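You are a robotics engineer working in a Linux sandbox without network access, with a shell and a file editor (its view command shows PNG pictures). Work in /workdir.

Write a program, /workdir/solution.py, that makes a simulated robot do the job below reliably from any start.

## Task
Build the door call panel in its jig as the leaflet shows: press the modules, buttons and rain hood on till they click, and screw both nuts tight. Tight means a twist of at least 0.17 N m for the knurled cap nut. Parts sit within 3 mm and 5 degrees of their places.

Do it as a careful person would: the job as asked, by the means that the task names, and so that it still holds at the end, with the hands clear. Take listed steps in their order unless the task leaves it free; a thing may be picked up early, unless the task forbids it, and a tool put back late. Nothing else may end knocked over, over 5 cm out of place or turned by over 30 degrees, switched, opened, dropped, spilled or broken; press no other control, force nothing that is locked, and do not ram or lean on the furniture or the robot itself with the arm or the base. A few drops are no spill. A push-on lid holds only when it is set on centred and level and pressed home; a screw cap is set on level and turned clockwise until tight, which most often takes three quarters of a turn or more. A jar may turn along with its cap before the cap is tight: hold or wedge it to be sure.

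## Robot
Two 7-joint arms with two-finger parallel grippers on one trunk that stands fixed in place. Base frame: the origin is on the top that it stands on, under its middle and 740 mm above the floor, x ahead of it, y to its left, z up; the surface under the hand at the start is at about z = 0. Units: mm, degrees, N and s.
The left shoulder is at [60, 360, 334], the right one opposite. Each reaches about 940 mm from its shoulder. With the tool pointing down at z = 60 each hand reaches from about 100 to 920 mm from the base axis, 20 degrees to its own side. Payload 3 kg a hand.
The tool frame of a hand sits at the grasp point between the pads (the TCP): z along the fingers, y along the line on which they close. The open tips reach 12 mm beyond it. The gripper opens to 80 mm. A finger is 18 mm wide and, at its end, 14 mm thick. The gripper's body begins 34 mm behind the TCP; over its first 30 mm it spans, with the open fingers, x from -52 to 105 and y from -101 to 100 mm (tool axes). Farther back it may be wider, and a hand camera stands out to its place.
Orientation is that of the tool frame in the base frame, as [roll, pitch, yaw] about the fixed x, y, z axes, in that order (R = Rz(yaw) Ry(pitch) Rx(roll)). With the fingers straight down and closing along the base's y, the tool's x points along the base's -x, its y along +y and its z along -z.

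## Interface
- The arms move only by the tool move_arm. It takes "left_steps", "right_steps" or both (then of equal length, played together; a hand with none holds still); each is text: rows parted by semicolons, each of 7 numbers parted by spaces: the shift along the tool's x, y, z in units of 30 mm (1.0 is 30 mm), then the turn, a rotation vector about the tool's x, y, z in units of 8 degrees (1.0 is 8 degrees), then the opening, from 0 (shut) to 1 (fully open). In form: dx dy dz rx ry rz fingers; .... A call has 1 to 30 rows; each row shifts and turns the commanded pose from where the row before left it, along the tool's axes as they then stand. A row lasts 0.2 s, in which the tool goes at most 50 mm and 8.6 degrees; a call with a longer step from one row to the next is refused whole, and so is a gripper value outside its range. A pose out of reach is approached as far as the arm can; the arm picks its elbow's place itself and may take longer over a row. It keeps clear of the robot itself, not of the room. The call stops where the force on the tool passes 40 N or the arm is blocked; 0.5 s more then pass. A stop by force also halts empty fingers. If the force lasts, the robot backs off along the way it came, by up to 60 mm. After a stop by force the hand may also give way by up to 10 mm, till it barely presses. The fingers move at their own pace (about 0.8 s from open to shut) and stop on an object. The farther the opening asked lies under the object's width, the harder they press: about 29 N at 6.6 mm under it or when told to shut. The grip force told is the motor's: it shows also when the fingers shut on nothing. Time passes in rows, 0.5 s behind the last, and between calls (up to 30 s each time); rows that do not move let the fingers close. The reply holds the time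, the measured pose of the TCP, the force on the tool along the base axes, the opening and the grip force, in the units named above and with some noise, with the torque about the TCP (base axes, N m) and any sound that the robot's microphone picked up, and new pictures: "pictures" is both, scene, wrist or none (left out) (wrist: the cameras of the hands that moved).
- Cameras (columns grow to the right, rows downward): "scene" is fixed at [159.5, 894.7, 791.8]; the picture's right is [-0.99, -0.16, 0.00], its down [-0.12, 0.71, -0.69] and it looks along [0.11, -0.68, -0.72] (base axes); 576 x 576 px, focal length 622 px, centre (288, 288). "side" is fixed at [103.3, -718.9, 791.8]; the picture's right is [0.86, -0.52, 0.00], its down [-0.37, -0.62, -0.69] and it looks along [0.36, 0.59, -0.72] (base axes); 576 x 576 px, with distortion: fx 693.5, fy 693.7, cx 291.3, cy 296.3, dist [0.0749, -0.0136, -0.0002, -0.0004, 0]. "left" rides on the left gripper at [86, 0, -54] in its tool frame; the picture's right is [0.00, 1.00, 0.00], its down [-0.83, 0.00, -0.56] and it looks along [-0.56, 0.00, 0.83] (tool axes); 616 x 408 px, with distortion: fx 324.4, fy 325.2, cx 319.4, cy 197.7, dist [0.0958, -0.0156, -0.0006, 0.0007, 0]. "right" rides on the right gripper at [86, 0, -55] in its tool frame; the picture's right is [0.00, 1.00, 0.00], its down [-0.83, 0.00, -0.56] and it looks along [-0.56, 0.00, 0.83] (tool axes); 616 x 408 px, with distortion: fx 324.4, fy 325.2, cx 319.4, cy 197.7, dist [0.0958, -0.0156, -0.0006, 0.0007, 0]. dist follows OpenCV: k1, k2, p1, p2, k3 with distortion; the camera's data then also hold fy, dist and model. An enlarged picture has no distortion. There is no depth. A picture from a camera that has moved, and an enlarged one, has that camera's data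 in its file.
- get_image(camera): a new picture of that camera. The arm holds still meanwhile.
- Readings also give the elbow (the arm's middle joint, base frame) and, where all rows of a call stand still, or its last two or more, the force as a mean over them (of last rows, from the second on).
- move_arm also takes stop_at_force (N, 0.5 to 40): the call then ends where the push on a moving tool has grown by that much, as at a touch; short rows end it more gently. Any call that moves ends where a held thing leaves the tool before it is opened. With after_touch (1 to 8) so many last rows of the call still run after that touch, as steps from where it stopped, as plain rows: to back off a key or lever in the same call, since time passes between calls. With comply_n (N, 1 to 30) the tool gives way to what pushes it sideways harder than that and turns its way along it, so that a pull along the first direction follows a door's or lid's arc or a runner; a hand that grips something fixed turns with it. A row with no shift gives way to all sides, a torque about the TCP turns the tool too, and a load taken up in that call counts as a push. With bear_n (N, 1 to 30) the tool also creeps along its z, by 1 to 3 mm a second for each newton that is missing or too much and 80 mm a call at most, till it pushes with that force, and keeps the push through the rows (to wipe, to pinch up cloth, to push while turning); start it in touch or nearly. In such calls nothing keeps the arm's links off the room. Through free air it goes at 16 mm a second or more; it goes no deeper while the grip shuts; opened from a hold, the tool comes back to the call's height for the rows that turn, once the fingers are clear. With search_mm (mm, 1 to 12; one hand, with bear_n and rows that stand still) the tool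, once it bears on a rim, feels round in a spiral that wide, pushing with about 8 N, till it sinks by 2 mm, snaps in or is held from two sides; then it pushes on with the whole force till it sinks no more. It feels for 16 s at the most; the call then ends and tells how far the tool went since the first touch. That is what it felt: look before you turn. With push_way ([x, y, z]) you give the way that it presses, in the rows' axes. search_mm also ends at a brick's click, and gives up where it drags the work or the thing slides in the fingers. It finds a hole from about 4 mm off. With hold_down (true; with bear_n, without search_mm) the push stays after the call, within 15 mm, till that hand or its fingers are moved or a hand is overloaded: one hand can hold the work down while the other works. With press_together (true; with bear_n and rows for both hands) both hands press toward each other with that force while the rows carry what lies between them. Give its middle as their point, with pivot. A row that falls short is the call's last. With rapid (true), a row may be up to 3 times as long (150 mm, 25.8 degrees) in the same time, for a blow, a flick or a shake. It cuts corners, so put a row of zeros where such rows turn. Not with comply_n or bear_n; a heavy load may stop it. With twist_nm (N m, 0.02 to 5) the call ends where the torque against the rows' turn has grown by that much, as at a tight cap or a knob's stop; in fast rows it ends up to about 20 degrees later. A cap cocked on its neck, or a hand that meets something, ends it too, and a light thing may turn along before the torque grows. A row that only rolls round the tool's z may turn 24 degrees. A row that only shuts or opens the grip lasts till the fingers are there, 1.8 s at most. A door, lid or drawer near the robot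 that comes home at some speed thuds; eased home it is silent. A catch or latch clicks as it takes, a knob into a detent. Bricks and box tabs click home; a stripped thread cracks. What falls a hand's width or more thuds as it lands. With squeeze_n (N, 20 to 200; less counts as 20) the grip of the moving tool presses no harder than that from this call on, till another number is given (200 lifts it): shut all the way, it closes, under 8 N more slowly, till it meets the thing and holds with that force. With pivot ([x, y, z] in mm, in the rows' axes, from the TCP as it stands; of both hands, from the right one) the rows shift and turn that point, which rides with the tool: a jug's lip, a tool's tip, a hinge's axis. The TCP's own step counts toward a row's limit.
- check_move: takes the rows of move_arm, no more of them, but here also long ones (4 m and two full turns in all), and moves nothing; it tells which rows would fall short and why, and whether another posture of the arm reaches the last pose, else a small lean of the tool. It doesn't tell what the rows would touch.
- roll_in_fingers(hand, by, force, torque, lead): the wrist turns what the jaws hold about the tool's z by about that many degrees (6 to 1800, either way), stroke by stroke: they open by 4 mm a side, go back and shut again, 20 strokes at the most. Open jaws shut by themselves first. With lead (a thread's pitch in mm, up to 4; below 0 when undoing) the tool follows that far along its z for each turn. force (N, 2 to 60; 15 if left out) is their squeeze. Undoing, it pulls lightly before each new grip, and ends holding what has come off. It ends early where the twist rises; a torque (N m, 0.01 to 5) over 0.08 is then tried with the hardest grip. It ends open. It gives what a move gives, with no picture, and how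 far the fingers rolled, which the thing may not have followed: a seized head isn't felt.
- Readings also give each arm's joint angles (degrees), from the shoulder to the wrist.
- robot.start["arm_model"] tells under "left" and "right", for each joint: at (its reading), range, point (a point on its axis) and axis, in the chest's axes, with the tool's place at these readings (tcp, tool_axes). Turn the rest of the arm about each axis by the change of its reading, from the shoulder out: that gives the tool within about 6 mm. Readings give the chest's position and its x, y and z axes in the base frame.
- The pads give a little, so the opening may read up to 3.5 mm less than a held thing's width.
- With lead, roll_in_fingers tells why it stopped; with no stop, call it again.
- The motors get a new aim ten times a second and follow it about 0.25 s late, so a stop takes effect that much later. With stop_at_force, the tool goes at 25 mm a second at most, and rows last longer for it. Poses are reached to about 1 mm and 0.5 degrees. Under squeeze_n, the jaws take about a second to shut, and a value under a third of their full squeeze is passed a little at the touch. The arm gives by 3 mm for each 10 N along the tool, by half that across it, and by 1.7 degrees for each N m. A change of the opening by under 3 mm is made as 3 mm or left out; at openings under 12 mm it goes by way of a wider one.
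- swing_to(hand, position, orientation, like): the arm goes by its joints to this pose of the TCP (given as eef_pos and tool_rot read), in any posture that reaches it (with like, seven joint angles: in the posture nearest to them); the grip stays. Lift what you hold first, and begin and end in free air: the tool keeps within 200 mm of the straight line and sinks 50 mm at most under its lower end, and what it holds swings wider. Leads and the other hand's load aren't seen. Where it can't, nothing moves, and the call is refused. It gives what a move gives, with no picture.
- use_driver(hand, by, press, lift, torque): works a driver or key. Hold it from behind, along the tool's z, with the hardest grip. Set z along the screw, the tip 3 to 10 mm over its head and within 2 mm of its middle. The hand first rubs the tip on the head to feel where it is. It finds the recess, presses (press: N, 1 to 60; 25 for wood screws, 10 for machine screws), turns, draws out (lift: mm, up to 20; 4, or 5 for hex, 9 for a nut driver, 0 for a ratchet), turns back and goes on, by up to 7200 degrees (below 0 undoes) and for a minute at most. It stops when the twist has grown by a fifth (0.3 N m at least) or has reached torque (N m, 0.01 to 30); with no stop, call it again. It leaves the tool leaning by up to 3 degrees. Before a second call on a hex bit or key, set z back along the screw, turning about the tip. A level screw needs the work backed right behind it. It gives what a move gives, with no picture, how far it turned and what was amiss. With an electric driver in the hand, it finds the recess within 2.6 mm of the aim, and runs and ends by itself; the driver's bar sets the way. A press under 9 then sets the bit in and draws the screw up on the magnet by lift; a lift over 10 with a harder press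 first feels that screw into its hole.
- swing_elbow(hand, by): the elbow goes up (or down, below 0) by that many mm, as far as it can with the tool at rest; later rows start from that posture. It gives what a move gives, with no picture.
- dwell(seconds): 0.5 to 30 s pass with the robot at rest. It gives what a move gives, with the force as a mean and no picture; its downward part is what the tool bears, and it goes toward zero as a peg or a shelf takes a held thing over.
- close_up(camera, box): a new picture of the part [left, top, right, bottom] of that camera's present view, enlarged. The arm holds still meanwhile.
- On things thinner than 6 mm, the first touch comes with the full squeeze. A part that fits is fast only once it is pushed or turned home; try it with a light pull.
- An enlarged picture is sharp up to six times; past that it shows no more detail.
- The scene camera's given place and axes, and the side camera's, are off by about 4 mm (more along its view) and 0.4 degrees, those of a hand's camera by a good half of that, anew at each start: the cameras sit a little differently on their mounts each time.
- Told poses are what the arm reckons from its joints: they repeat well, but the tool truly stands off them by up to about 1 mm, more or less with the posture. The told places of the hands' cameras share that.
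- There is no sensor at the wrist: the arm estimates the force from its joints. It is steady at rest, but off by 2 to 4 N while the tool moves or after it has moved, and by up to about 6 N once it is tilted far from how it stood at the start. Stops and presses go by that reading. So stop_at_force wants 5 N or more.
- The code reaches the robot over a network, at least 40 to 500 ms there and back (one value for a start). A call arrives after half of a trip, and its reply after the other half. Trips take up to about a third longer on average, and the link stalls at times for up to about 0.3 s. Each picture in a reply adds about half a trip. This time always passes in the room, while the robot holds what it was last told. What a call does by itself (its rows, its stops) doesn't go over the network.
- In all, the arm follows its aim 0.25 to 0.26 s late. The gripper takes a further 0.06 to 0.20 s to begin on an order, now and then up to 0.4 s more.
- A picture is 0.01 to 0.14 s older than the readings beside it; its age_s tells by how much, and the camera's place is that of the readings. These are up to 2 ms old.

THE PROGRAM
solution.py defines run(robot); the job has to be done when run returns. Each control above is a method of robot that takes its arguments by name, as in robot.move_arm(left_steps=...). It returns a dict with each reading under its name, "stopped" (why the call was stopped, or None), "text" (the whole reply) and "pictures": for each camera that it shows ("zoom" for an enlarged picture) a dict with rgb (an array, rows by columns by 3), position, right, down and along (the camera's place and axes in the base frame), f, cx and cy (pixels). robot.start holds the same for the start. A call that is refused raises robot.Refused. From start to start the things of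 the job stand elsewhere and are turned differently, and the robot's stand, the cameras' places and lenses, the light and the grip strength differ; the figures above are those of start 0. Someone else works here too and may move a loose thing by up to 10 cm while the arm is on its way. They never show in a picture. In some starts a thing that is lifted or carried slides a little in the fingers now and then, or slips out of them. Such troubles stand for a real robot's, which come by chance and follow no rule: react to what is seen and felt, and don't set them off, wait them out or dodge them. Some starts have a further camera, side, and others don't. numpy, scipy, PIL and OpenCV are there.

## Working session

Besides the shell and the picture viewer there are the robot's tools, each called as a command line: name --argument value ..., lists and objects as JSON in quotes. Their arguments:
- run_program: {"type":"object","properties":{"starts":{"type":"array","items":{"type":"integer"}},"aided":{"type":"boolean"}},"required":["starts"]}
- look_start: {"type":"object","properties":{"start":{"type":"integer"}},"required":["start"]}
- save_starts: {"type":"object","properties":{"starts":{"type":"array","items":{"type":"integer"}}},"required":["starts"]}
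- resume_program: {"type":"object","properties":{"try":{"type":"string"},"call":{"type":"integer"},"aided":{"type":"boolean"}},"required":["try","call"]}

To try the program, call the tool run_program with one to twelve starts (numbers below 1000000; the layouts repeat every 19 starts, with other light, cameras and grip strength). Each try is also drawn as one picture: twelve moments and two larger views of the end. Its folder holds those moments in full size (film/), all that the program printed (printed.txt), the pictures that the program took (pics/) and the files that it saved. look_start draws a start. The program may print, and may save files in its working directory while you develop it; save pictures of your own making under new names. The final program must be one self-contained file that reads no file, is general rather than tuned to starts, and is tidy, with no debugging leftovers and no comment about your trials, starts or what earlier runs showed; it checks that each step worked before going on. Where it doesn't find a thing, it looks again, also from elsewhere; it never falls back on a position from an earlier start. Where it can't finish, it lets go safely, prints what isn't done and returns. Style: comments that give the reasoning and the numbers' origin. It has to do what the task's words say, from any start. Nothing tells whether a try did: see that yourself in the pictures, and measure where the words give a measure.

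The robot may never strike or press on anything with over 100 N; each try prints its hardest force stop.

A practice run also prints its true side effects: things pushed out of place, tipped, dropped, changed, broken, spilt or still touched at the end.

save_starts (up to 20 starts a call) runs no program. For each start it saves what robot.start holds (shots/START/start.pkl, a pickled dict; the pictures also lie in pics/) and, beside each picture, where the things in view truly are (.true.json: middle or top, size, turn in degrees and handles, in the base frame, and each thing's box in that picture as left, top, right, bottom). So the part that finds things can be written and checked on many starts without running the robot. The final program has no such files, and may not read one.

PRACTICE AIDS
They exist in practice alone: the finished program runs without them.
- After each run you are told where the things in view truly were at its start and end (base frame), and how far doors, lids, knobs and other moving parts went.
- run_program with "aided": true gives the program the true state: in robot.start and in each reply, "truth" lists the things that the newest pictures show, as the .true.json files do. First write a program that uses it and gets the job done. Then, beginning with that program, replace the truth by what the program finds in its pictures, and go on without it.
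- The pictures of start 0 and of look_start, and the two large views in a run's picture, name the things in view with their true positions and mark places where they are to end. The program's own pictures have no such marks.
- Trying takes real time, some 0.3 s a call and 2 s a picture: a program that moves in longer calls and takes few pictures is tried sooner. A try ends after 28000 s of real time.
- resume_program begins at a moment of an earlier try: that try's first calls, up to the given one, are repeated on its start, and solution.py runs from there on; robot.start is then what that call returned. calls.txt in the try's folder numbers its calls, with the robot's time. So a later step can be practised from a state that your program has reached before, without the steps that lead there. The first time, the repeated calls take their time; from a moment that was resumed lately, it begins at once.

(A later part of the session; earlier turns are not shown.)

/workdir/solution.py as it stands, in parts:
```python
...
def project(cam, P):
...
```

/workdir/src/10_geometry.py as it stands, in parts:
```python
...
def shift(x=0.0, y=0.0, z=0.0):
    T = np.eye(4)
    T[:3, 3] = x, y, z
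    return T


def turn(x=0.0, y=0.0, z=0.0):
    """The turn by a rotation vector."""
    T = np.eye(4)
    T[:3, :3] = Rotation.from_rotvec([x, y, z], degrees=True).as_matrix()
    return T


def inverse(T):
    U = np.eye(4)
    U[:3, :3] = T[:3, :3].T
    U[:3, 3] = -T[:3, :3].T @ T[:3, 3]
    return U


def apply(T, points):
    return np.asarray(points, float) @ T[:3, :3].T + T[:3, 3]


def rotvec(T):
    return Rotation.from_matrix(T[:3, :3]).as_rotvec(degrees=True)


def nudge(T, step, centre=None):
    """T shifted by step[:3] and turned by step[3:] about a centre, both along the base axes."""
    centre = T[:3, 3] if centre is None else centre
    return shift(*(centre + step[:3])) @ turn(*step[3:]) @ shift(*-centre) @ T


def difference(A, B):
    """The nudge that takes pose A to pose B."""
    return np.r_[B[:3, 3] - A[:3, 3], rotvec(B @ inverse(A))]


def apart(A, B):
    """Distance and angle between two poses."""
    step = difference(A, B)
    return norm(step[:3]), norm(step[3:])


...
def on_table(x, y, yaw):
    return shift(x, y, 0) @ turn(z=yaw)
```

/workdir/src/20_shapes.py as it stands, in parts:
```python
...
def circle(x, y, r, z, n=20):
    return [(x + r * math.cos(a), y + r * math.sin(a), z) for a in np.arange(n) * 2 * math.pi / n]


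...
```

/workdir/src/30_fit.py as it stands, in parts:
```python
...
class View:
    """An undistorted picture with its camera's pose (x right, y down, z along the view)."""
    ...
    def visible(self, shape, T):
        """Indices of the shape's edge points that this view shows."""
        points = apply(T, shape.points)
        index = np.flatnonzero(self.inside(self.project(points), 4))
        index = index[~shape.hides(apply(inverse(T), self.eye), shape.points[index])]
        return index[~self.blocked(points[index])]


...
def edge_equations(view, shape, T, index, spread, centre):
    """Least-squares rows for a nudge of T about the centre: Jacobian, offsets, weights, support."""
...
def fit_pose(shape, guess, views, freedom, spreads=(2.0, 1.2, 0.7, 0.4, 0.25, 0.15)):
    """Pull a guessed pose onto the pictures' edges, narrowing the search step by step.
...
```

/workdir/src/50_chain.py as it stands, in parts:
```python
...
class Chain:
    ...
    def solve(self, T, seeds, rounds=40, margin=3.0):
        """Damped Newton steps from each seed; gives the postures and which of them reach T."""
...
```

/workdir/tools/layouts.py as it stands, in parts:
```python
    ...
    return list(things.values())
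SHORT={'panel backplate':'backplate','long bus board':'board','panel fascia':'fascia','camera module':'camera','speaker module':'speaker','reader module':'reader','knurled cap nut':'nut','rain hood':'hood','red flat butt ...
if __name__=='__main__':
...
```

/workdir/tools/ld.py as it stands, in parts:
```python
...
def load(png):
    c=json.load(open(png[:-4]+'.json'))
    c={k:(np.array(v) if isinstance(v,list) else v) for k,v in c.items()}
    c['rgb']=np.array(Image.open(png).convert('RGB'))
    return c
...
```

View /workdir/view/a.png

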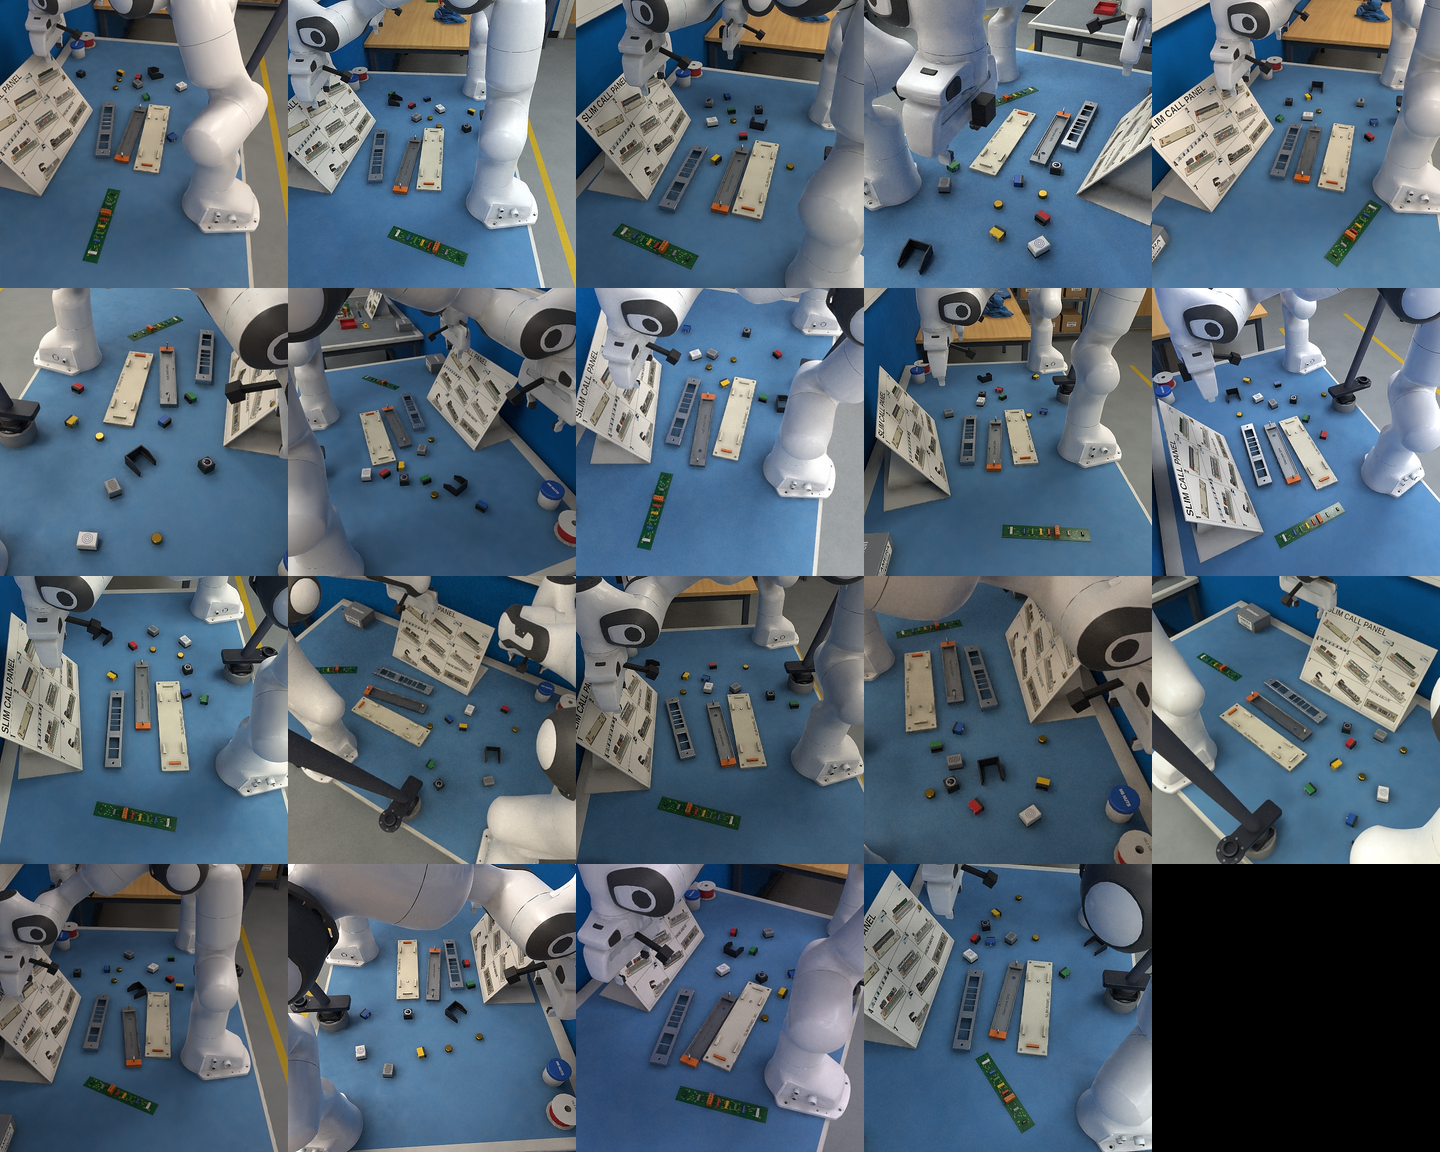

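```bash
cd /workdir && python - <<'E'
import pickle
s=pickle.load(open('shots/18/start.pkl','rb'))
for k,v in s.items():
    if k=='pictures':
        for c,p in v.items(): print(c,{a:(b if a!='rgb' else b.shape) for a,b in p.items()})
    else: print(k,':',v)
E
cat runs/007_start1/printed.txt | head -40; head -20 runs/007_start1/calls.txt | cut -c1-250
```

```text
stopped : None
text : time: 0.0
left_eef_pos: [484.7, -18.5, 320.6]
left_tool_rot: [-180.0, 0.0, 180.0]
left_contact_force: [0.0, 0.0, 0.0]
left_moment: [0.0, 0.0, 0.0]
left_opening: 80.0
left_grip_force: 0.1
left_joint angles: [37.5, 4.3, 4.4, 115.0, -0.4, 60.8, 42.0]
left_elbow: [140.0, 291.1, 642.9]
right_eef_pos: [427.7, -360.8, 336.2]
right_tool_rot: [180.0, -0.1, -179.9]
right_contact_force: [0.0, 0.0, 0.0]
right_moment: [0.0, 0.0, 0.0]
right_opening: 80.0
right_grip_force: 0.0
right_joint angles: [0.4, -32.4, -0.4, 149.5, -0.3, 63.0, 0.1]
right_elbow: [-40.2, -361.0, 645.0]
chest position: [0.1, 0.1, 334.1]
chest axes: [[1.0, 0.0, 0.0], [0.0, 1.0, 0.0], [0.0, 0.0, 1.0]]
time : 0.0
left_eef_pos : [484.7, -18.5, 320.6]
left_tool_rot : [-180.0, 0.0, 180.0]
left_contact_force : [0.0, 0.0, 0.0]
left_moment : [0.0, 0.0, 0.0]
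left_opening : 80.0
left_grip_force : 0.1
left_joint angles : [37.5, 4.3, 4.4, 115.0, -0.4, 60.8, 42.0]
left_elbow : [140.0, 291.1, 642.9]
right_eef_pos : [427.7, -360.8, 336.2]
right_tool_rot : [180.0, -0.1, -179.9]
right_contact_force : [0.0, 0.0, 0.0]
right_moment : [0.0, 0.0, 0.0]
right_opening : 80.0
right_grip_force : 0.0
right_joint angles : [0.4, -32.4, -0.4, 149.5, -0.3, 63.0, 0.1]
right_elbow : [-40.2, -361.0, 645.0]
chest position : [0.1, 0.1, 334.1]
chest axes : [[1.0, 0.0, 0.0], [0.0, 1.0, 0.0], [0.0, 0.0, 1.0]]
scene {'position': array([276.3, 628.9, 866.8]), 'right': array([-0.9927, -0.1207,  0.    ]), 'down': array([-0.1016,  0.836 , -0.5392]), 'along': array([ 0.0651, -0.5353, -0.8422]), 'f': 675.0, 'cx': 288.0, 'cy': 288.0, 'age_s': 0.038, 'rgb': (576, 576, 3)}
right {'position': array([ 341.5, -362.6,  392.5]), 'right': array([-7.e-04,  1.e+00,  2.e-04]), 'down': array([8.275e-01, 5.000e-04, 5.614e-01]), 'along': array([ 5.614e-01,  5.000e-04, -8.275e-01]), 'f': 324.4, 'cx': 319.4, 'cy': 197.7, 'fy': 325.2, 'dist': array([ 0.0958, -0.0156, -0.0006,  0.0007,  0.    ]), 'model': 'radial', 'age_s': 0.032, 'rgb': (408, 616, 3)}
left {'position': array([399.4, -19.3, 375. ]), 'right': array([4.e-04, 1.e+00, 8.e-04]), 'down': array([ 8.270e-01, -8.000e-04,  5.621e-01]), 'along': array([ 5.621e-01,  4.000e-04, -8.270e-01]), 'f': 324.4, 'cx': 319.4, 'cy': 197.7, 'fy': 325.2, 'dist': array([ 0.0958, -0.0156, -0.0006,  0.0007,  0.    ]), 'model': 'radial', 'age_s': 0.03, 'rgb': (408, 616, 3)}
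side {'position': array([-394.3, 1548.9, 1554.2]), 'right': array([-0.9067, -0.4218,  0.    ]), 'down': array([-0.2777,  0.597 , -0.7527]), 'along': array([ 0.3175, -0.6825, -0.6584]), 'f': 777.3, 'cx': 291.3, 'cy': 296.3, 'fy': 777.5, 'dist': array([ 0.0749, -0.0136, -0.0002, -0.0004,  0.    ]), 'model': 'radial', 'age_s': 0.03, 'rgb': (576, 576, 3)}
arm_model : {'left': {'at': [37.45, 4.25, 4.35, 114.96, -0.37, 60.82, 41.99], 'range': [[-164.0, 164.0], [-99.0, 99.0], [-164.0, 164.0], [6.0, 174.0], [-164.0, 164.0], [-33.0, 179.0], [-209.0, 119.0]], 'point': [[60.0, 360.0, 0.0], [60.0, 360.0, 0.0], [78.6, 345.8, 315.2], [139.9, 290.9, 309.1], [419.4, 40.2, 193.8], [419.4, 40.2, 193.8], [484.8, -18.6, 86.7]], 'axis': [[0.0, 0.0, -1.0], [0.6081, 0.7939, 0.0], [-0.0588, 0.0451, -0.9973], [0.6664, 0.7456, -0.0056], [-0.649, 0.5838, 0.4878], [0.6688, 0.7435, 0.0], [0.0002, -0.0002, 1.0]], 'slides': [False, False, False, False, False, False, False], 'tcp': [484.8, -18.6, -13.3], 'tool_axes': [[-1.0, -0.0003, 0.0002], [-0.0003, 1.0, 0.0002], [-0.0002, 0.0002, -1.0]]}, 'right': {'at': [0.36, -32.38, -0.44, 149.49, -0.29, 62.95, 0.05], 'range': [[-164.0, 164.0], [-99.0, 99.0], [-164.0, 164.0], [6.0, 174.0], [-164.0, 164.0], [-33.0, 179.0], [-209.0, 119.0]], 'point': [[60.0, -360.0, 0.0], [60.0, -360.0, 0.0], [-109.2, -361.1, 266.9], [-39.5, -361.3, 311.1], [339.9, -360.9, 209.5], [339.9, -360.9, 209.5], [427.7, -360.7, 102.4]], 'axis': [[0.0, 0.0, 1.0], [-0.0064, 1.0, 0.0], [-0.5355, -0.0034, 0.8446], [0.0001, 1.0, 0.0041], [0.8901, 0.0018, -0.4558], [-0.0023, 1.0, -0.0004], [-0.0013, -0.0004, -1.0]], 'slides': [False, False, False, False, False, False, False], 'tcp': [427.6, -360.8, 2.4], 'tool_axes': [[-1.0, -0.0013, 0.0013], [-0.0013, 1.0, -0.0004], [-0.0013, -0.0004, -1.0]]}}
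park 4.9 [329.3, 601.2, 449.6] [-179.6, 0.1, -150.0] [-7.7, -40.8, -25.4, 134.8, -15.9, 83.2, 4.4] [0.9, 0.6, -0.8] None
survey 6.7 [370.4, -249.9, 426.7] [-179.8, -34.0, 180.0] [16.2, -19.3, -1.9, 123.4, 7.8, 108.9, 14.9] [1.2, 0.7, -2.8] None
1.04 times; it has an f, cx and cy of its own (411, 616, 3) 338.2
survey 9.7 [370.5, 149.8, 426.4] [-179.8, -34.0, 179.7] [41.1, 21.4, 10.6, 76.8, 22.8, 103.4, 53.1] [1.9, 0.3, -3.0] None
1.04 times; it has an f, cx and cy of its own (411, 616, 3) 338.2
1.06 times; it has an f, cx and cy of its own (411, 616, 3) 344.7
mast 15.0 [344.9, -60.3, 394.8] [180.0, 21.0, -10.0] [127.9, -63.4, -63.1, 125.1, -32.0, 93.6, -87.6] [1.5, -0.3, -0.2] None
mast 19.3 [213.2, -254.0, 338.4] [180.0, 26.0, -49.8] [32.6, -72.4, -18.9, 169.0, 7.3, 88.3, -103.1] [0.1, 0.9, -1.2] None
swing 24.0 [254.8, 269.9, 100.0] [179.8, 0.1, -90.2] [55.2, 38.4, 19.3, 101.4, -17.2, 43.0, -6.6] [-0.2, -0.4, -0.6] None
zero 25.1 [254.7, 270.1, 100.0] [179.8, 0.1, -90.1] [55.3, 38.4, 19.3, 101.4, -17.2, 43.0, -6.6] [-0.1, -0.3, -1.2] None
zero 26.2 [254.7, 270.1, 100.1] [179.8, 0.1, -90.1] [55.3, 38.4, 19.3, 101.4, -17.2, 43.0, -6.6] [0.0, -0.3, -1.2] None
0.3mm 27.2 [254.7, 270.2, 100.1] [179.8, 0.1, -90.1] [55.3, 38.4, 19.3, 101.4, -17.2, 43.0, -6.6] [0.0, -0.3, -1.1] None
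0.3mm 28.3 [254.7, 268.9, 100.0] [179.8, 0.1, -90.1] [55.2, 38.3, 19.3, 101.6, -17.2, 42.9, -6.6] [0.1, 0.4, -0.8] None
0.3mm 29.3 [254.8, 269.1, 100.2] [179.8, 0.1, -90.1] [55.2, 38.3, 19.3, 101.6, -17.2, 42.9, -6.6] [0.1, 0.4, -0.8] None
0.3mm 30.4 [254.8, 269.1, 100.2] [179.8, 0.1, -90.1] [55.2, 38.3, 19.3, 101.6, -17.2, 42.9, -6.6] [0.2, 0.4, -0.8] None
-0.3mm 31.4 [254.8, 269.1, 100.1] [179.8, 0.1, -90.1] [55.2, 38.3, 19.3, 101.6, -17.2, 42.9, -6.6] [0.0, 0.4, -0.8] None
-0.3mm 32.5 [254.8, 269.1, 100.2] [179.8, 0.1, -90.1] [55.2, 38.3, 19.3, 101.6, -17.2, 42.9, -6.6] [0.1, 0.5, -0.8] None
-0.3mm 33.5 [254.8, 269.1, 100.1] [179.8, 0.1, -90.1] [55.2, 38.3, 19.3, 101.6, -17.2, 42.9, -6.6] [0.0, 0.4, -0.9] None
-0.3mm 34.6 [254.8, 270.2, 100.0] [179.8, 0.1, -90.1] [55.3, 38.4, 19.3, 101.3, -17.2, 43.0, -6.6] [0.0, -0.5, -0.5] None
0.16deg 35.6 [254.8, 270.2, 99.9] [179.8, 0.1, -90.1] [55.3, 38.4, 19.3, 101.4, -17.2, 43.0, -6.6] [0.0, -0.5, -0.4] None
0.16deg 36.7 [254.8, 270.2, 99.9] [179.8, 0.1, -90.1] [55.3, 38.4, 19.3, 101.4, -17.2, 43.0, -6.6] [-0.1, -0.5, -0.4] None
0.16deg 37.8 [254.8, 270.2, 99.8] [179.8, 0.1, -90.6] [55.3, 38.4, 19.2, 101.4, -17.1, 43.0, -6.2] [0.1, -0.7, -0.3] None
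go 38.9 [254.9, 302.4, 91.1] [-179.9, -0.1, -90.2] [57.9, 44.1, 18.5, 92.4, -17.9, 46.5, -5.9] [-0.2, -1.0, -0.1] None
go 40.0 [255.0, 301.9, 91.1] [-180.0, -0.1, -90.3] [57.8, 44.0, 18.5, 92.6, -17.8, 46.3, -5.9] [0.1, -0.3, 0.3] None
go 41.0 [255.0, 301.9, 91.0] [-180.0, -0.1, -90.3] [57.8, 44.0, 18.5, 92.6, -17.8, 46.3, -5.9] [0.1, -0.2, 0.4] None
go 42.7 [255.2, 199.5, 199.3] [-180.0, 0.1, -90.4] [47.7, 18.3, 24.0, 117.0, -10.1, 46.6, -12.0] [0.7, -0.1, -0.3] None
[100, 0, 100] right hand would fall short: row 3 (row 3: the arm would meet the robot's body; short by 14.0 mm and 0.0 degrees; no clear posture reaches the last pose from here; it does with the tool turned by [-11.0, 11.0, 0.0] degrees about the base axes)
[40, 0, 60] right hand would fall short: row 4 (row 4: the arm would meet the robot's body; short by 63.0 mm and 0.0 degrees; no clear posture reaches the last pose from here)
[0, 0, 250] right hand would fall short: row 4 (row 4: the arm would meet the robot's body; short by 65.0 mm and 0.0 degrees; no clear posture reaches the last pose from here)
[38, -77, 15] right hand would fall short: row 3, 4 (row 3: the arm would meet the robot's body; short by 39.0 mm and 0.0 degrees; another posture of the arm reaches the last pose)
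near 51.9 [229.7, 544.5, 89.6] [179.8, 0.2, 161.0] [-7.8, 12.3, -47.9, 153.3, -152.6, -20.3, 80.1] [0.8, 0.7, 0.7] None
down 53.5 [216.1, 528.1, 40.7] [179.9, -0.3, 161.0] [-34.5, 16.2, -25.9, 158.5, -135.8, -9.6, 57.7] [1.6, 1.7, 1.5] None
down 55.1 [216.0, 528.4, 40.2] [-179.6, -0.1, 161.0] [-35.6, 16.6, -25.2, 158.2, -135.6, -10.0, 57.1] [-0.4, 1.1, 2.2] None
up 56.5 [215.6, 528.2, 100.0] [179.9, 0.2, 161.2] [4.2, 8.3, -58.5, 156.6, -158.7, -20.2, 87.1] [-0.6, 0.7, 0.6] None
out 59.4 [348.8, 449.4, 147.2] [179.8, 0.4, 160.7] [40.9, 12.8, -64.9, 143.2, -157.9, -32.7, 118.5] [-0.7, 1.5, -0.9] None
out 61.2 [374.2, 383.2, 152.2] [179.2, 0.9, 129.4] [41.1, 10.1, -50.2, 140.6, -164.9, -32.6, 108.2] [1.4, 2.3, 1.6] None
1 1.5 s move_arm
2 3.0 s move_arm
3 4.9 s swing_to
4 6.7 s swing_to
5 7.0 s close_up
6 9.7 s swing_to
7 10.0 s close_up
8 10.5 s close_up
9 15.0 s swing_to
10 15.4 s close_up
11 19.3 s swing_to
12 19.7 s close_up
13 24.0 s swing_to
14 25.1 s move_arm
15 26.2 s move_arm
16 27.2 s move_arm
17 28.3 s move_arm
18 29.3 s move_arm
19 30.4 s move_arm
20 31.4 s move_arm
```

```bash
cd /workdir && cat > tools/xa.py <<'E'

np.set_printoptions(precision=2, suppress=True, linewidth=170)
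DOWN = turn(y=180)
CAM = np.eye(4); CAM[:3, :3] = np.array([[0, 1, 0], [-.8281, 0, -.5605], [-.5605, 0, .8281]]).T; CAM[:3, 3] = 86, 0, -54.5
def ypr(T): return str(np.r_[T[:3,3],Rotation.from_matrix(T[:3,:3]).as_euler('xyz',degrees=True)].round(2).tolist())
def fmt(T): return str(np.r_[T[:3,3],rotvec(T)].round(2).tolist())
def from_ypr(v):
    T = shift(*v[:3]); T[:3, :3] = Rotation.from_euler('xyz', v[3:], degrees=True).as_matrix(); return T

class Arm:
    def __init__(self, robot, name):
        self.robot, self.name, self.reply = robot, name, robot.start
        self.mount = np.eye(4); self.aim = self.pose; self.gap = min(80, self.read('opening')); self.n = 0
    def read(self, k): return self.reply[self.name + '_' + k]
    @property
    def pose(self): return from_ypr(np.r_[self.read('eef_pos'), self.read('tool_rot')])
    def st(self, tag=''):
        r = self.reply
        extra = [l for l in r['text'].split('\n') if not l.startswith(('left_', 'right_', 'chest', 'time')) and 'joints allow' not in l]
        print(tag, r['time'], ypr(self.pose), 'F', self.read('contact_force'), 'M', self.read('moment'), 'o', self.read('opening'), self.read('grip_force'), extra)
    def rows(self, poses, gap=None, step=45, rate=8, rest=0):
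        if gap is not None: self.gap = gap
        rows, A = [], self.aim
        for B in poses:
            d, a = apart(A, B); n = max(1, math.ceil(d / step), math.ceil(a / rate)); s = difference(A, B) / n
            for i in range(n):
                C = nudge(A, s); D = inverse(A) @ C; A = C
                rows.append([*D[:3, 3] / 30, *rotvec(D) / 8, self.gap / 80])
        rows += [[0] * 6 + [self.gap / 80]] * rest
        return rows, A
    def move(self, *poses, gap=None, step=45, rate=8, rest=0, **kw):
        rows, end = self.rows(poses, gap, step, rate, rest)
        for i in range(0, len(rows), 30):
            self.reply = self.robot.move_arm(**{self.name + '_steps': '; '.join(' '.join('%.5f' % v for v in r) for r in rows[i:i + 30])}, **kw)
            if self.reply['stopped']: break
        self.aim = self.pose if self.reply['stopped'] or 'bear_n' in kw else end
        if 'out of reach' in self.reply['text']: print('OUT OF REACH', ypr(end)); self.aim = self.pose
    def grip(self, gap, **kw): self.move(gap=gap, rest=1, **kw)
    def swing(self, T, **kw):
        self.reply = self.robot.swing_to(hand=self.name, position=T[:3, 3].tolist(), orientation=Rotation.from_matrix(T[:3, :3]).as_euler('xyz', degrees=True).tolist(), **kw)
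        self.aim = T
    def zoom(self, points, margin=10, most=6):
        p = apply(inverse(self.pose @ CAM), points); xy = p[:, :2] / np.maximum(p[:, 2:], 1)
        r2 = (xy ** 2).sum(1, keepdims=True).clip(max=1.5)
        uv = 324.8 * xy * (1 + .0958 * r2 - .0156 * r2 ** 2) + [319.4, 197.7]
        lo, hi = np.clip(uv.min(0) - margin, 0, [616, 408]), np.clip(uv.max(0) + margin, 0, [616, 408])
        half = np.maximum((hi - lo) / 2, np.array([308, 204]) / most); mid = np.clip((lo + hi) / 2, half, [616, 408] - half)
        self.reply = self.robot.close_up(camera=self.name, box=[int(v) for v in np.r_[mid - half, mid + half]])
        return View(self.reply['pictures']['zoom'], self.mount)
    def show(self, view, items):
        im = view.rgb.copy()
        for shape, T in items:
            for u, v in view.project(apply(T, shape.points[view.visible(shape, T)])):
                cv2.circle(im, (int(u * 16), int(v * 16)), 12, (255, 0, 255), -1, cv2.LINE_AA, 4)
        self.n += 1
        cv2.imwrite('o%s%02d.png' % (self.name[0], self.n), im[..., ::-1])

def view_pose(target, dist, az, el):
    T = turn(z=az) @ turn(y=34.1 - el) @ DOWN
    C = T @ CAM
    return shift(*(np.array(target, float) - C[:3, 2] * dist - C[:3, 3])) @ T

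def calibrate(views, shape, T, spreads=(3, 2, 1.5, 1, .7, .5, .3, .2)):
    mount = np.eye(4); own = np.zeros((len(views), 6)); n = 12 + own.size
    sig = np.r_[[2.5] * 3 + [.3] * 3, [50, 50, .7, .05, .05, 50], np.tile([.3] * 3 + [.03] * 3, len(views))]
    T0 = T
    for spread in np.repeat(spreads, 2):
        A = np.diag(1 / sig ** 2); b = -A @ np.r_[mount[:3, 3], rotvec(mount), difference(T0, T), own.ravel()]
        for i, v in enumerate(views):
            v.pose = nudge(v.told @ mount, own[i]); idx = v.visible(shape, T)
            J, off, w, sup = edge_equations(v, shape, T, idx, spread, T[:3, 3])
            g = J[:, :3]; c = np.cross(apply(T, shape.points[idx]) - v.eye, g) * math.pi / 180
            D = np.zeros((len(idx), n)); D[:, :12] = np.hstack([-g @ v.pose[:3, :3], -c @ v.pose[:3, :3], J]); D[:, 12 + 6 * i:18 + 6 * i] = -np.hstack([g, c])
            w = w / (.3 + 2 * spread) ** 2
            A += D.T @ (D * w[:, None]); b += D.T @ (w * off)
        x = np.linalg.solve(A, b)
        mount = mount @ shift(*x[:3]) @ turn(*x[3:6]); T = nudge(T, x[6:12]); own += x[12:].reshape(-1, 6)
    print('mount', fmt(mount), 'thing', ypr(T), 'own', own.std(0), 'sd', np.sqrt(np.diag(np.linalg.inv(A)))[:12])
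    return mount, T

NAMES={'panel backplate':'backplate','long bus board':'board','panel fascia':'fascia','camera module':'camera','speaker module':'speaker','reader module':'reader','knurled cap nut':'nut','rain hood':'hood','red flat button':'red','yellow flat button':'yellow','green flat button':'green','blue flat button':'blue'}
FLAT = [20, 20, .5, .1, .1, 20]
FREE = [3, 3, 3, 3, 3, 3]
def look(a, name, T, freedom=FLAT, spreads=(2.0, 1.2, 0.7, 0.4, 0.25, 0.15), tag=''):
    s = SHAPES[name]; v = a.zoom(apply(T, s.corners), 20)
    T1, sup = fit_pose(s, T, [v], freedom, spreads); a.show(v, [(s, T1)])
    print('look', tag, name, a.n, ypr(T1), 'moved', difference(T, T1), 'support %.2f' % sup)
    return T1
def up(a, z): a.move(shift(0, 0, z - a.aim[2, 3]) @ a.aim)
E
cat > tools/x1.py <<'E'

def pick(a, name, P, G, width, clear=10):
    T = P @ G
    a.swing(shift(0, 0, 90) @ T); a.grip(min(80, width + 2 * clear))
    P = look(a, name, P); T = P @ G
    a.move(shift(0, 0, 20) @ T); a.move(T, step=10); a.st('at grasp')
    a.grip(0, squeeze_n=40); a.st('shut')
    G = inverse(P) @ a.pose
    a.move(shift(0, 0, 80) @ a.aim, step=20); a.st('lifted')
    P = look(a, name, a.pose @ inverse(G), FREE, tag='held')
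    return inverse(P) @ a.pose

def place(a, name, G, P, under, U, width, hover=20):
    a.swing(shift(0, 0, 80) @ P @ G)
    a.move(shift(0, 0, hover) @ P @ G, step=20); a.st('hover')
    H = look(a, name, a.pose @ inverse(G), FREE, tag='held'); G = inverse(H) @ a.pose
    a.move(shift(0, 0, -3) @ P @ G, step=5, stop_at_force=8); a.st('down')
    print('part vs place', difference(P, a.pose @ inverse(G)))
    a.grip(width + 12); a.st('open')
    a.move(shift(0, 0, 90) @ a.aim, step=20)
    return look(a, name, P, FREE, tag='placed')

def run(robot):
    L, R = Arm(robot, 'left'), Arm(robot, 'right')
    for a in (L, R): a.move(shift(-80, 0, 430 - a.aim[2, 3]) @ a.aim)
    L.swing(shift(350, 640, 400) @ turn(z=45) @ DOWN, like=[-45, -20, 0, 130, 0, 70, 0])
    J = on_table(255, 50, -90); s = SHAPES['jig']; views = []
    for x, az, el, d in ((-90, 0, 10, 200), (90, 90, 40, 200), (90, -70, 35, 200), (-90, 150, 30, 220), (0, 60, 5, 330)):
        try: R.swing(view_pose(apply(J, [x, 0, 8]), d, az, el))
        except robot.Refused as e: print(e); continue
        views.append(R.zoom(apply(J, s.corners)))
    R.mount, J = calibrate(views, s, J)
    for v in views: R.show(v, [(s, J)])
    G = pick(R, 'backplate', on_table(345, 41, -96), shift(0, 0, 21.5) @ turn(z=180) @ DOWN, 48, 6)
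    B = place(R, 'backplate', G, J @ shift(0, 0, 8), 'jig', J, 48)
    G = pick(R, 'board', on_table(322, 329, -51), shift(BLOCK_X, 0, 20) @ turn(z=180) @ DOWN, 28)
    D = place(R, 'board', G, B @ shift(0, 0, 9), 'backplate', B, 28)
    for name, P in (('speaker', on_table(363, -207, 60)), ('reader', on_table(489, -110, 141 - 180)), ('camera', on_table(460, -260, 108))):
        G = pick(R, name, P, shift(0, 0, 22) @ DOWN, 30)
        T = D @ shift(MODULES[name][0], 0, 1.6) @ turn(z=180)
        M = place(R, name, G, T, 'board', D, 30)
        R.grip(0)
        top = T @ shift(0, 0, 25 + 12) @ DOWN
        R.move(shift(0, 0, 10) @ top, step=20); R.st('over')
        R.move(shift(0, 0, -10) @ top, step=3, stop_at_force=30); R.st('pressed')
        R.move(shift(0, 0, 70) @ top, step=20, gap=60)
        look(R, name, T, FREE, tag='pressed')
E
cat > tools/mk.sh <<'E'
#!/bin/sh
cd /workdir; cat src/10* src/20* src/30* src/50* tools/xa.py "$@" > solution.py
E
chmod +x tools/mk.sh; tools/mk.sh tools/x1.py; python -c "import solution"
```

```text
(no output)
```

run_program --starts '[18]' --aided true

```text
start 18: the program crashed; ended at 39 s after 21 calls; force stops 0; side effects: cp box is still touched; picture: runs/009_start18/film.png
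truly, at the start (base frame, mm): panel backplate middle [345.0, 41.0, 21.0], turned -96.0 degrees; long bus board middle [322.0, 329.0, 9.0], turned -51.0 degrees; panel fascia middle [456.0, 91.0, 10.0], turned -89.0 degrees; camera module middle [460.0, -260.0, 13.0], turned 108.0 degrees; speaker module middle [363.0, -207.0, 13.0], turned 60.0 degrees; red flat button middle [487.0, -194.0, 9.0], turned -22.0 degrees; yellow flat button middle [432.0, -330.0, 9.0], turned 47.0 degrees; green flat button middle [173.0, -79.0, 9.0], turned 138.0 degrees; blue flat button middle [431.0, -190.0, 9.0], turned 97.0 degrees; reader module middle [489.0, -110.0, 13.0], turned 141.0 degrees; knurled cap nut middle [279.0, -226.0, 7.0], turned -1.0 degrees; knurled cap nut middle [359.0, -431.0, 7.0], turned 85.0 degrees; rain hood middle [70.0, -211.0, 17.0], turned 42.0 degrees; leaflet middle [666.0, 24.0, 133.0], turned -93.0 degrees; sealed screw tub middle [696.0, -450.0, 32.0], turned -86.0 degrees
truly, at the end (base frame, mm): panel backplate middle [344.0, 41.0, 101.0], turned -96.0 degrees; long bus board middle [322.0, 329.0, 9.0], turned -51.0 degrees; panel fascia middle [456.0, 91.0, 10.0], turned -89.0 degrees; camera module middle [460.0, -260.0, 13.0], turned 108.0 degrees; speaker module middle [363.0, -207.0, 13.0], turned 60.0 degrees; red flat button middle [487.0, -194.0, 9.0], turned -22.0 degrees; yellow flat button middle [432.0, -330.0, 9.0], turned 47.0 degrees; blue flat button middle [431.0, -190.0, 9.0], turned 97.0 degrees; reader module middle [489.0, -110.0, 13.0], turned 141.0 degrees; knurled cap nut middle [279.0, -226.0, 7.0], turned -1.0 degrees; rain hood middle [70.0, -211.0, 17.0], turned 42.0 degrees; leaflet middle [666.0,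 24.0, 133.0], turned -93.0 degrees
mount [1.84, -0.91, 0.6, 0.23, -0.25, 0.06] thing [254.58, 48.17, 1.57, -0.07, 0.02, -89.83] own [0.15 0.33 0.2  0.02 0.01 0.01] sd [0.26 0.35 0.48 0.05 0.06 0.09 0.17 0.17 0.5  0.04 0.04 0.09]
look  backplate 6 [343.49, 38.94, 1.98, -0.15, -0.12, -95.65] moved [-1.51 -2.06  1.98 -0.11  0.16  0.35] support 0.70
at grasp 35.2 [343.7, 38.7, 23.6, 179.9, -0.3, -95.6] F [-0.3, -0.6, -0.4] M [0.1, -0.18, 0.03] o 60.0 0.1 []
shut 37.0 [343.1, 38.9, 23.8, -180.0, -0.3, -95.5] F [-0.5, -0.5, -0.2] M [0.24, -0.2, 0.13] o 47.4 38.2 []
lifted 38.5 [343.1, 38.4, 103.1, -180.0, -0.3, -95.5] F [-0.2, -1.3, -3.2] M [0.21, 0.0, -0.19] o 47.4 38.2 []
look held backplate 7 [342.72, 38.22, 81.5, 0.56, -0.34, -95.65] moved [-0.77 -0.23  0.22 -0.28 -0.68 -0.  ] support 0.80
Traceback (most recent call last):
  File "solution.py", line 591, in run
    G = pick(R, 'backplate', on_table(345, 41, -96), shift(0, 0, 21.5) @ turn(z=180) @ DOWN, 48, 6)
  File "solution.py", line 568, in pick
    return inverse(P) @ a.pose
                        ^^^^^^
  File "solution.py", line 484, in pose
    def pose(self): return from_ypr(np.r_[self.read('eef_pos'), self.read('tool_rot')])
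                                          ~~~~~~~~~^^^^^^^^^^^
  File "solution.py", line 482, in read
    def read(self, k): return self.reply[self.name + '_' + k]
                              ~~~~~~~~~~^^^^^^^^^^^^^^^^^^^^^
KeyError: 'right_eef_pos'
```

```bash
cd /workdir && python - <<'E'
s=open('tools/xa.py').read()
s=s.replace("self.reply = self.robot.close_up(","r = self.robot.close_up(").replace("View(self.reply['pictures']['zoom']","View(r['pictures']['zoom']")
open('tools/xa.py','w').write(s)
E
tools/mk.sh tools/x1.py
```

```text
(no output)
```

run_program --starts '[18]' --aided true

```text
start 18: the program ran to its end; ended at 148 s after 103 calls; force stops 0; side effects: none; picture: runs/010_start18/film.png
truly, at the start (base frame, mm): panel backplate middle [345.0, 41.0, 21.0], turned -96.0 degrees; long bus board middle [322.0, 329.0, 9.0], turned -51.0 degrees; panel fascia middle [456.0, 91.0, 10.0], turned -89.0 degrees; camera module middle [460.0, -260.0, 13.0], turned 108.0 degrees; speaker module middle [363.0, -207.0, 13.0], turned 60.0 degrees; red flat button middle [487.0, -194.0, 9.0], turned -22.0 degrees; yellow flat button middle [432.0, -330.0, 9.0], turned 47.0 degrees; green flat button middle [173.0, -79.0, 9.0], turned 138.0 degrees; blue flat button middle [431.0, -190.0, 9.0], turned 97.0 degrees; reader module middle [489.0, -110.0, 13.0], turned 141.0 degrees; knurled cap nut middle [279.0, -226.0, 7.0], turned -1.0 degrees; knurled cap nut middle [359.0, -431.0, 7.0], turned 85.0 degrees; rain hood middle [70.0, -211.0, 17.0], turned 42.0 degrees; leaflet middle [666.0, 24.0, 133.0], turned -93.0 degrees; sealed screw tub middle [696.0, -450.0, 32.0], turned -86.0 degrees
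truly, at the end (base frame, mm): panel backplate middle [256.0, 51.0, 31.0], turned -90.0 degrees; long bus board middle [256.0, 51.0, 29.0], turned -90.0 degrees; panel fascia middle [456.0, 91.0, 10.0], turned -89.0 degrees; camera module middle [256.0, 149.0, 35.0], turned 90.0 degrees; speaker module middle [256.0, 111.0, 35.0], turned 90.0 degrees; red flat button middle [487.0, -194.0, 9.0], turned -22.0 degrees; yellow flat button middle [432.0, -330.0, 9.0], turned 47.0 degrees; blue flat button middle [431.0, -190.0, 9.0], turned 97.0 degrees; reader module middle [256.0, -42.0, 35.0], turned -91.0 degrees; knurled cap nut middle [359.0, -431.0, 7.0], turned 85.0 degrees; rain hood middle [70.0, -211.0, 17.0], turned 42.0 degrees; leaflet middle [666.0, 24.0, 133.0], turned -93.0 degrees
0.66  0.21 -0.17 -0.18]
open 111.4 [255.6, -42.6, 47.5, -178.6, -0.1, -89.9] F [-0.1, -0.2, -2.1] M [0.07, -0.14, 0.07] o 42.1 0.0 []
look placed reader 22 [255.33, -45.73, 26.63, -0.3, 0.4, 89.85] moved [-0.63 -0.95  0.6  -0.05  1.07 -0.34] support 0.76
over 116.4 [255.4, -44.6, 72.9, -178.5, -0.2, -89.9] F [0.2, -1.7, -1.8] M [0.26, -0.04, 0.06] o 0.0 29.4 []
pressed 118.7 [254.6, -43.0, 60.6, -178.9, -0.5, -89.8] F [0.8, 0.0, -1.0] M [0.1, -0.11, 0.06] o 0.0 28.8 ['heard: snap', "stopped in row 7 (right hand): the force on the tool changed by as much as was asked; the commanded pose now lies on the row's line, as far along as the tool got"]
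look pressed reader 23 [255.11, -44.59, 25.64, -0.38, 0.32, 89.9] moved [-0.84  0.19 -0.39  0.03  0.99 -0.29] support 0.76
look  camera 24 [459.36, -261.77, 1.68, -0.01, 0.04, 107.99] moved [-0.64 -1.77  1.68 -0.04 -0.02 -0.01] support 0.65
at grasp 127.1 [459.0, -261.9, 23.6, 180.0, -0.1, -72.1] F [-0.3, -0.5, -1.3] M [0.09, -0.2, 0.18] o 49.8 0.1 []
shut 128.5 [459.0, -261.8, 23.5, 180.0, -0.1, -72.1] F [-0.4, -0.6, -1.4] M [0.09, -0.21, 0.18] o 29.3 38.2 []
lifted 130.0 [458.8, -261.9, 103.6, 180.0, -0.1, -72.1] F [-0.8, -1.8, -2.1] M [0.19, -0.13, -0.11] o 29.3 38.4 []
look held camera 25 [457.75, -263.08, 82.92, 0.02, -0.37, 107.85] moved [-1.41 -1.21  1.14  0.38  0.15 -0.14] support 0.62
hover 135.2 [255.5, 147.7, 65.2, -178.6, -0.6, -89.8] F [-0.7, 0.0, -2.5] M [0.07, -0.2, 0.16] o 29.3 38.0 []
look held camera 26 [255.11, 146.34, 44.75, -1.34, 0.53, 90.26] moved [ 0.46 -0.38  0.24 -0.4   0.04  0.1 ] support 0.63
down 137.5 [256.4, 147.3, 46.5, -178.6, -0.7, -89.7] F [-0.5, -1.0, -0.6] M [0.06, -0.1, 0.13] o 29.3 38.2 ["stopped in row 5 (right hand): the force on the tool changed by as much as was asked; the commanded pose now lies on the row's line, as far along as the tool got"]
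part vs place [ 0.69 -0.32  1.18 -0.28  0.03  0.17]
open 138.6 [256.3, 147.2, 46.4, -178.7, -0.7, -89.7] F [-0.5, -1.0, -1.9] M [0.06, -0.11, 0.13] o 42.2 0.1 []
look placed camera 27 [255.48, 148.28, 25.05, 0.0, -2.17, 90.1] moved [ 0.17  2.06  0.18  2.52  1.38 -0.07] support 0.57
over 143.6 [252.7, 146.5, 71.7, -178.7, -0.1, -89.8] F [-1.0, -1.0, -0.2] M [0.18, -0.23, 0.12] o 0.0 29.5 []
pressed 145.7 [252.4, 146.9, 59.7, -179.0, 0.0, -89.8] F [-4.1, -6.9, 20.2] M [-0.06, 0.13, 0.14] o 0.0 29.7 ['heard: snap']
look pressed camera 28 [254.55, 146.88, 24.5, -0.35, 0.14, 90.13] moved [-0.77  0.66 -0.37  0.2   1.02 -0.07] support 0.61
```

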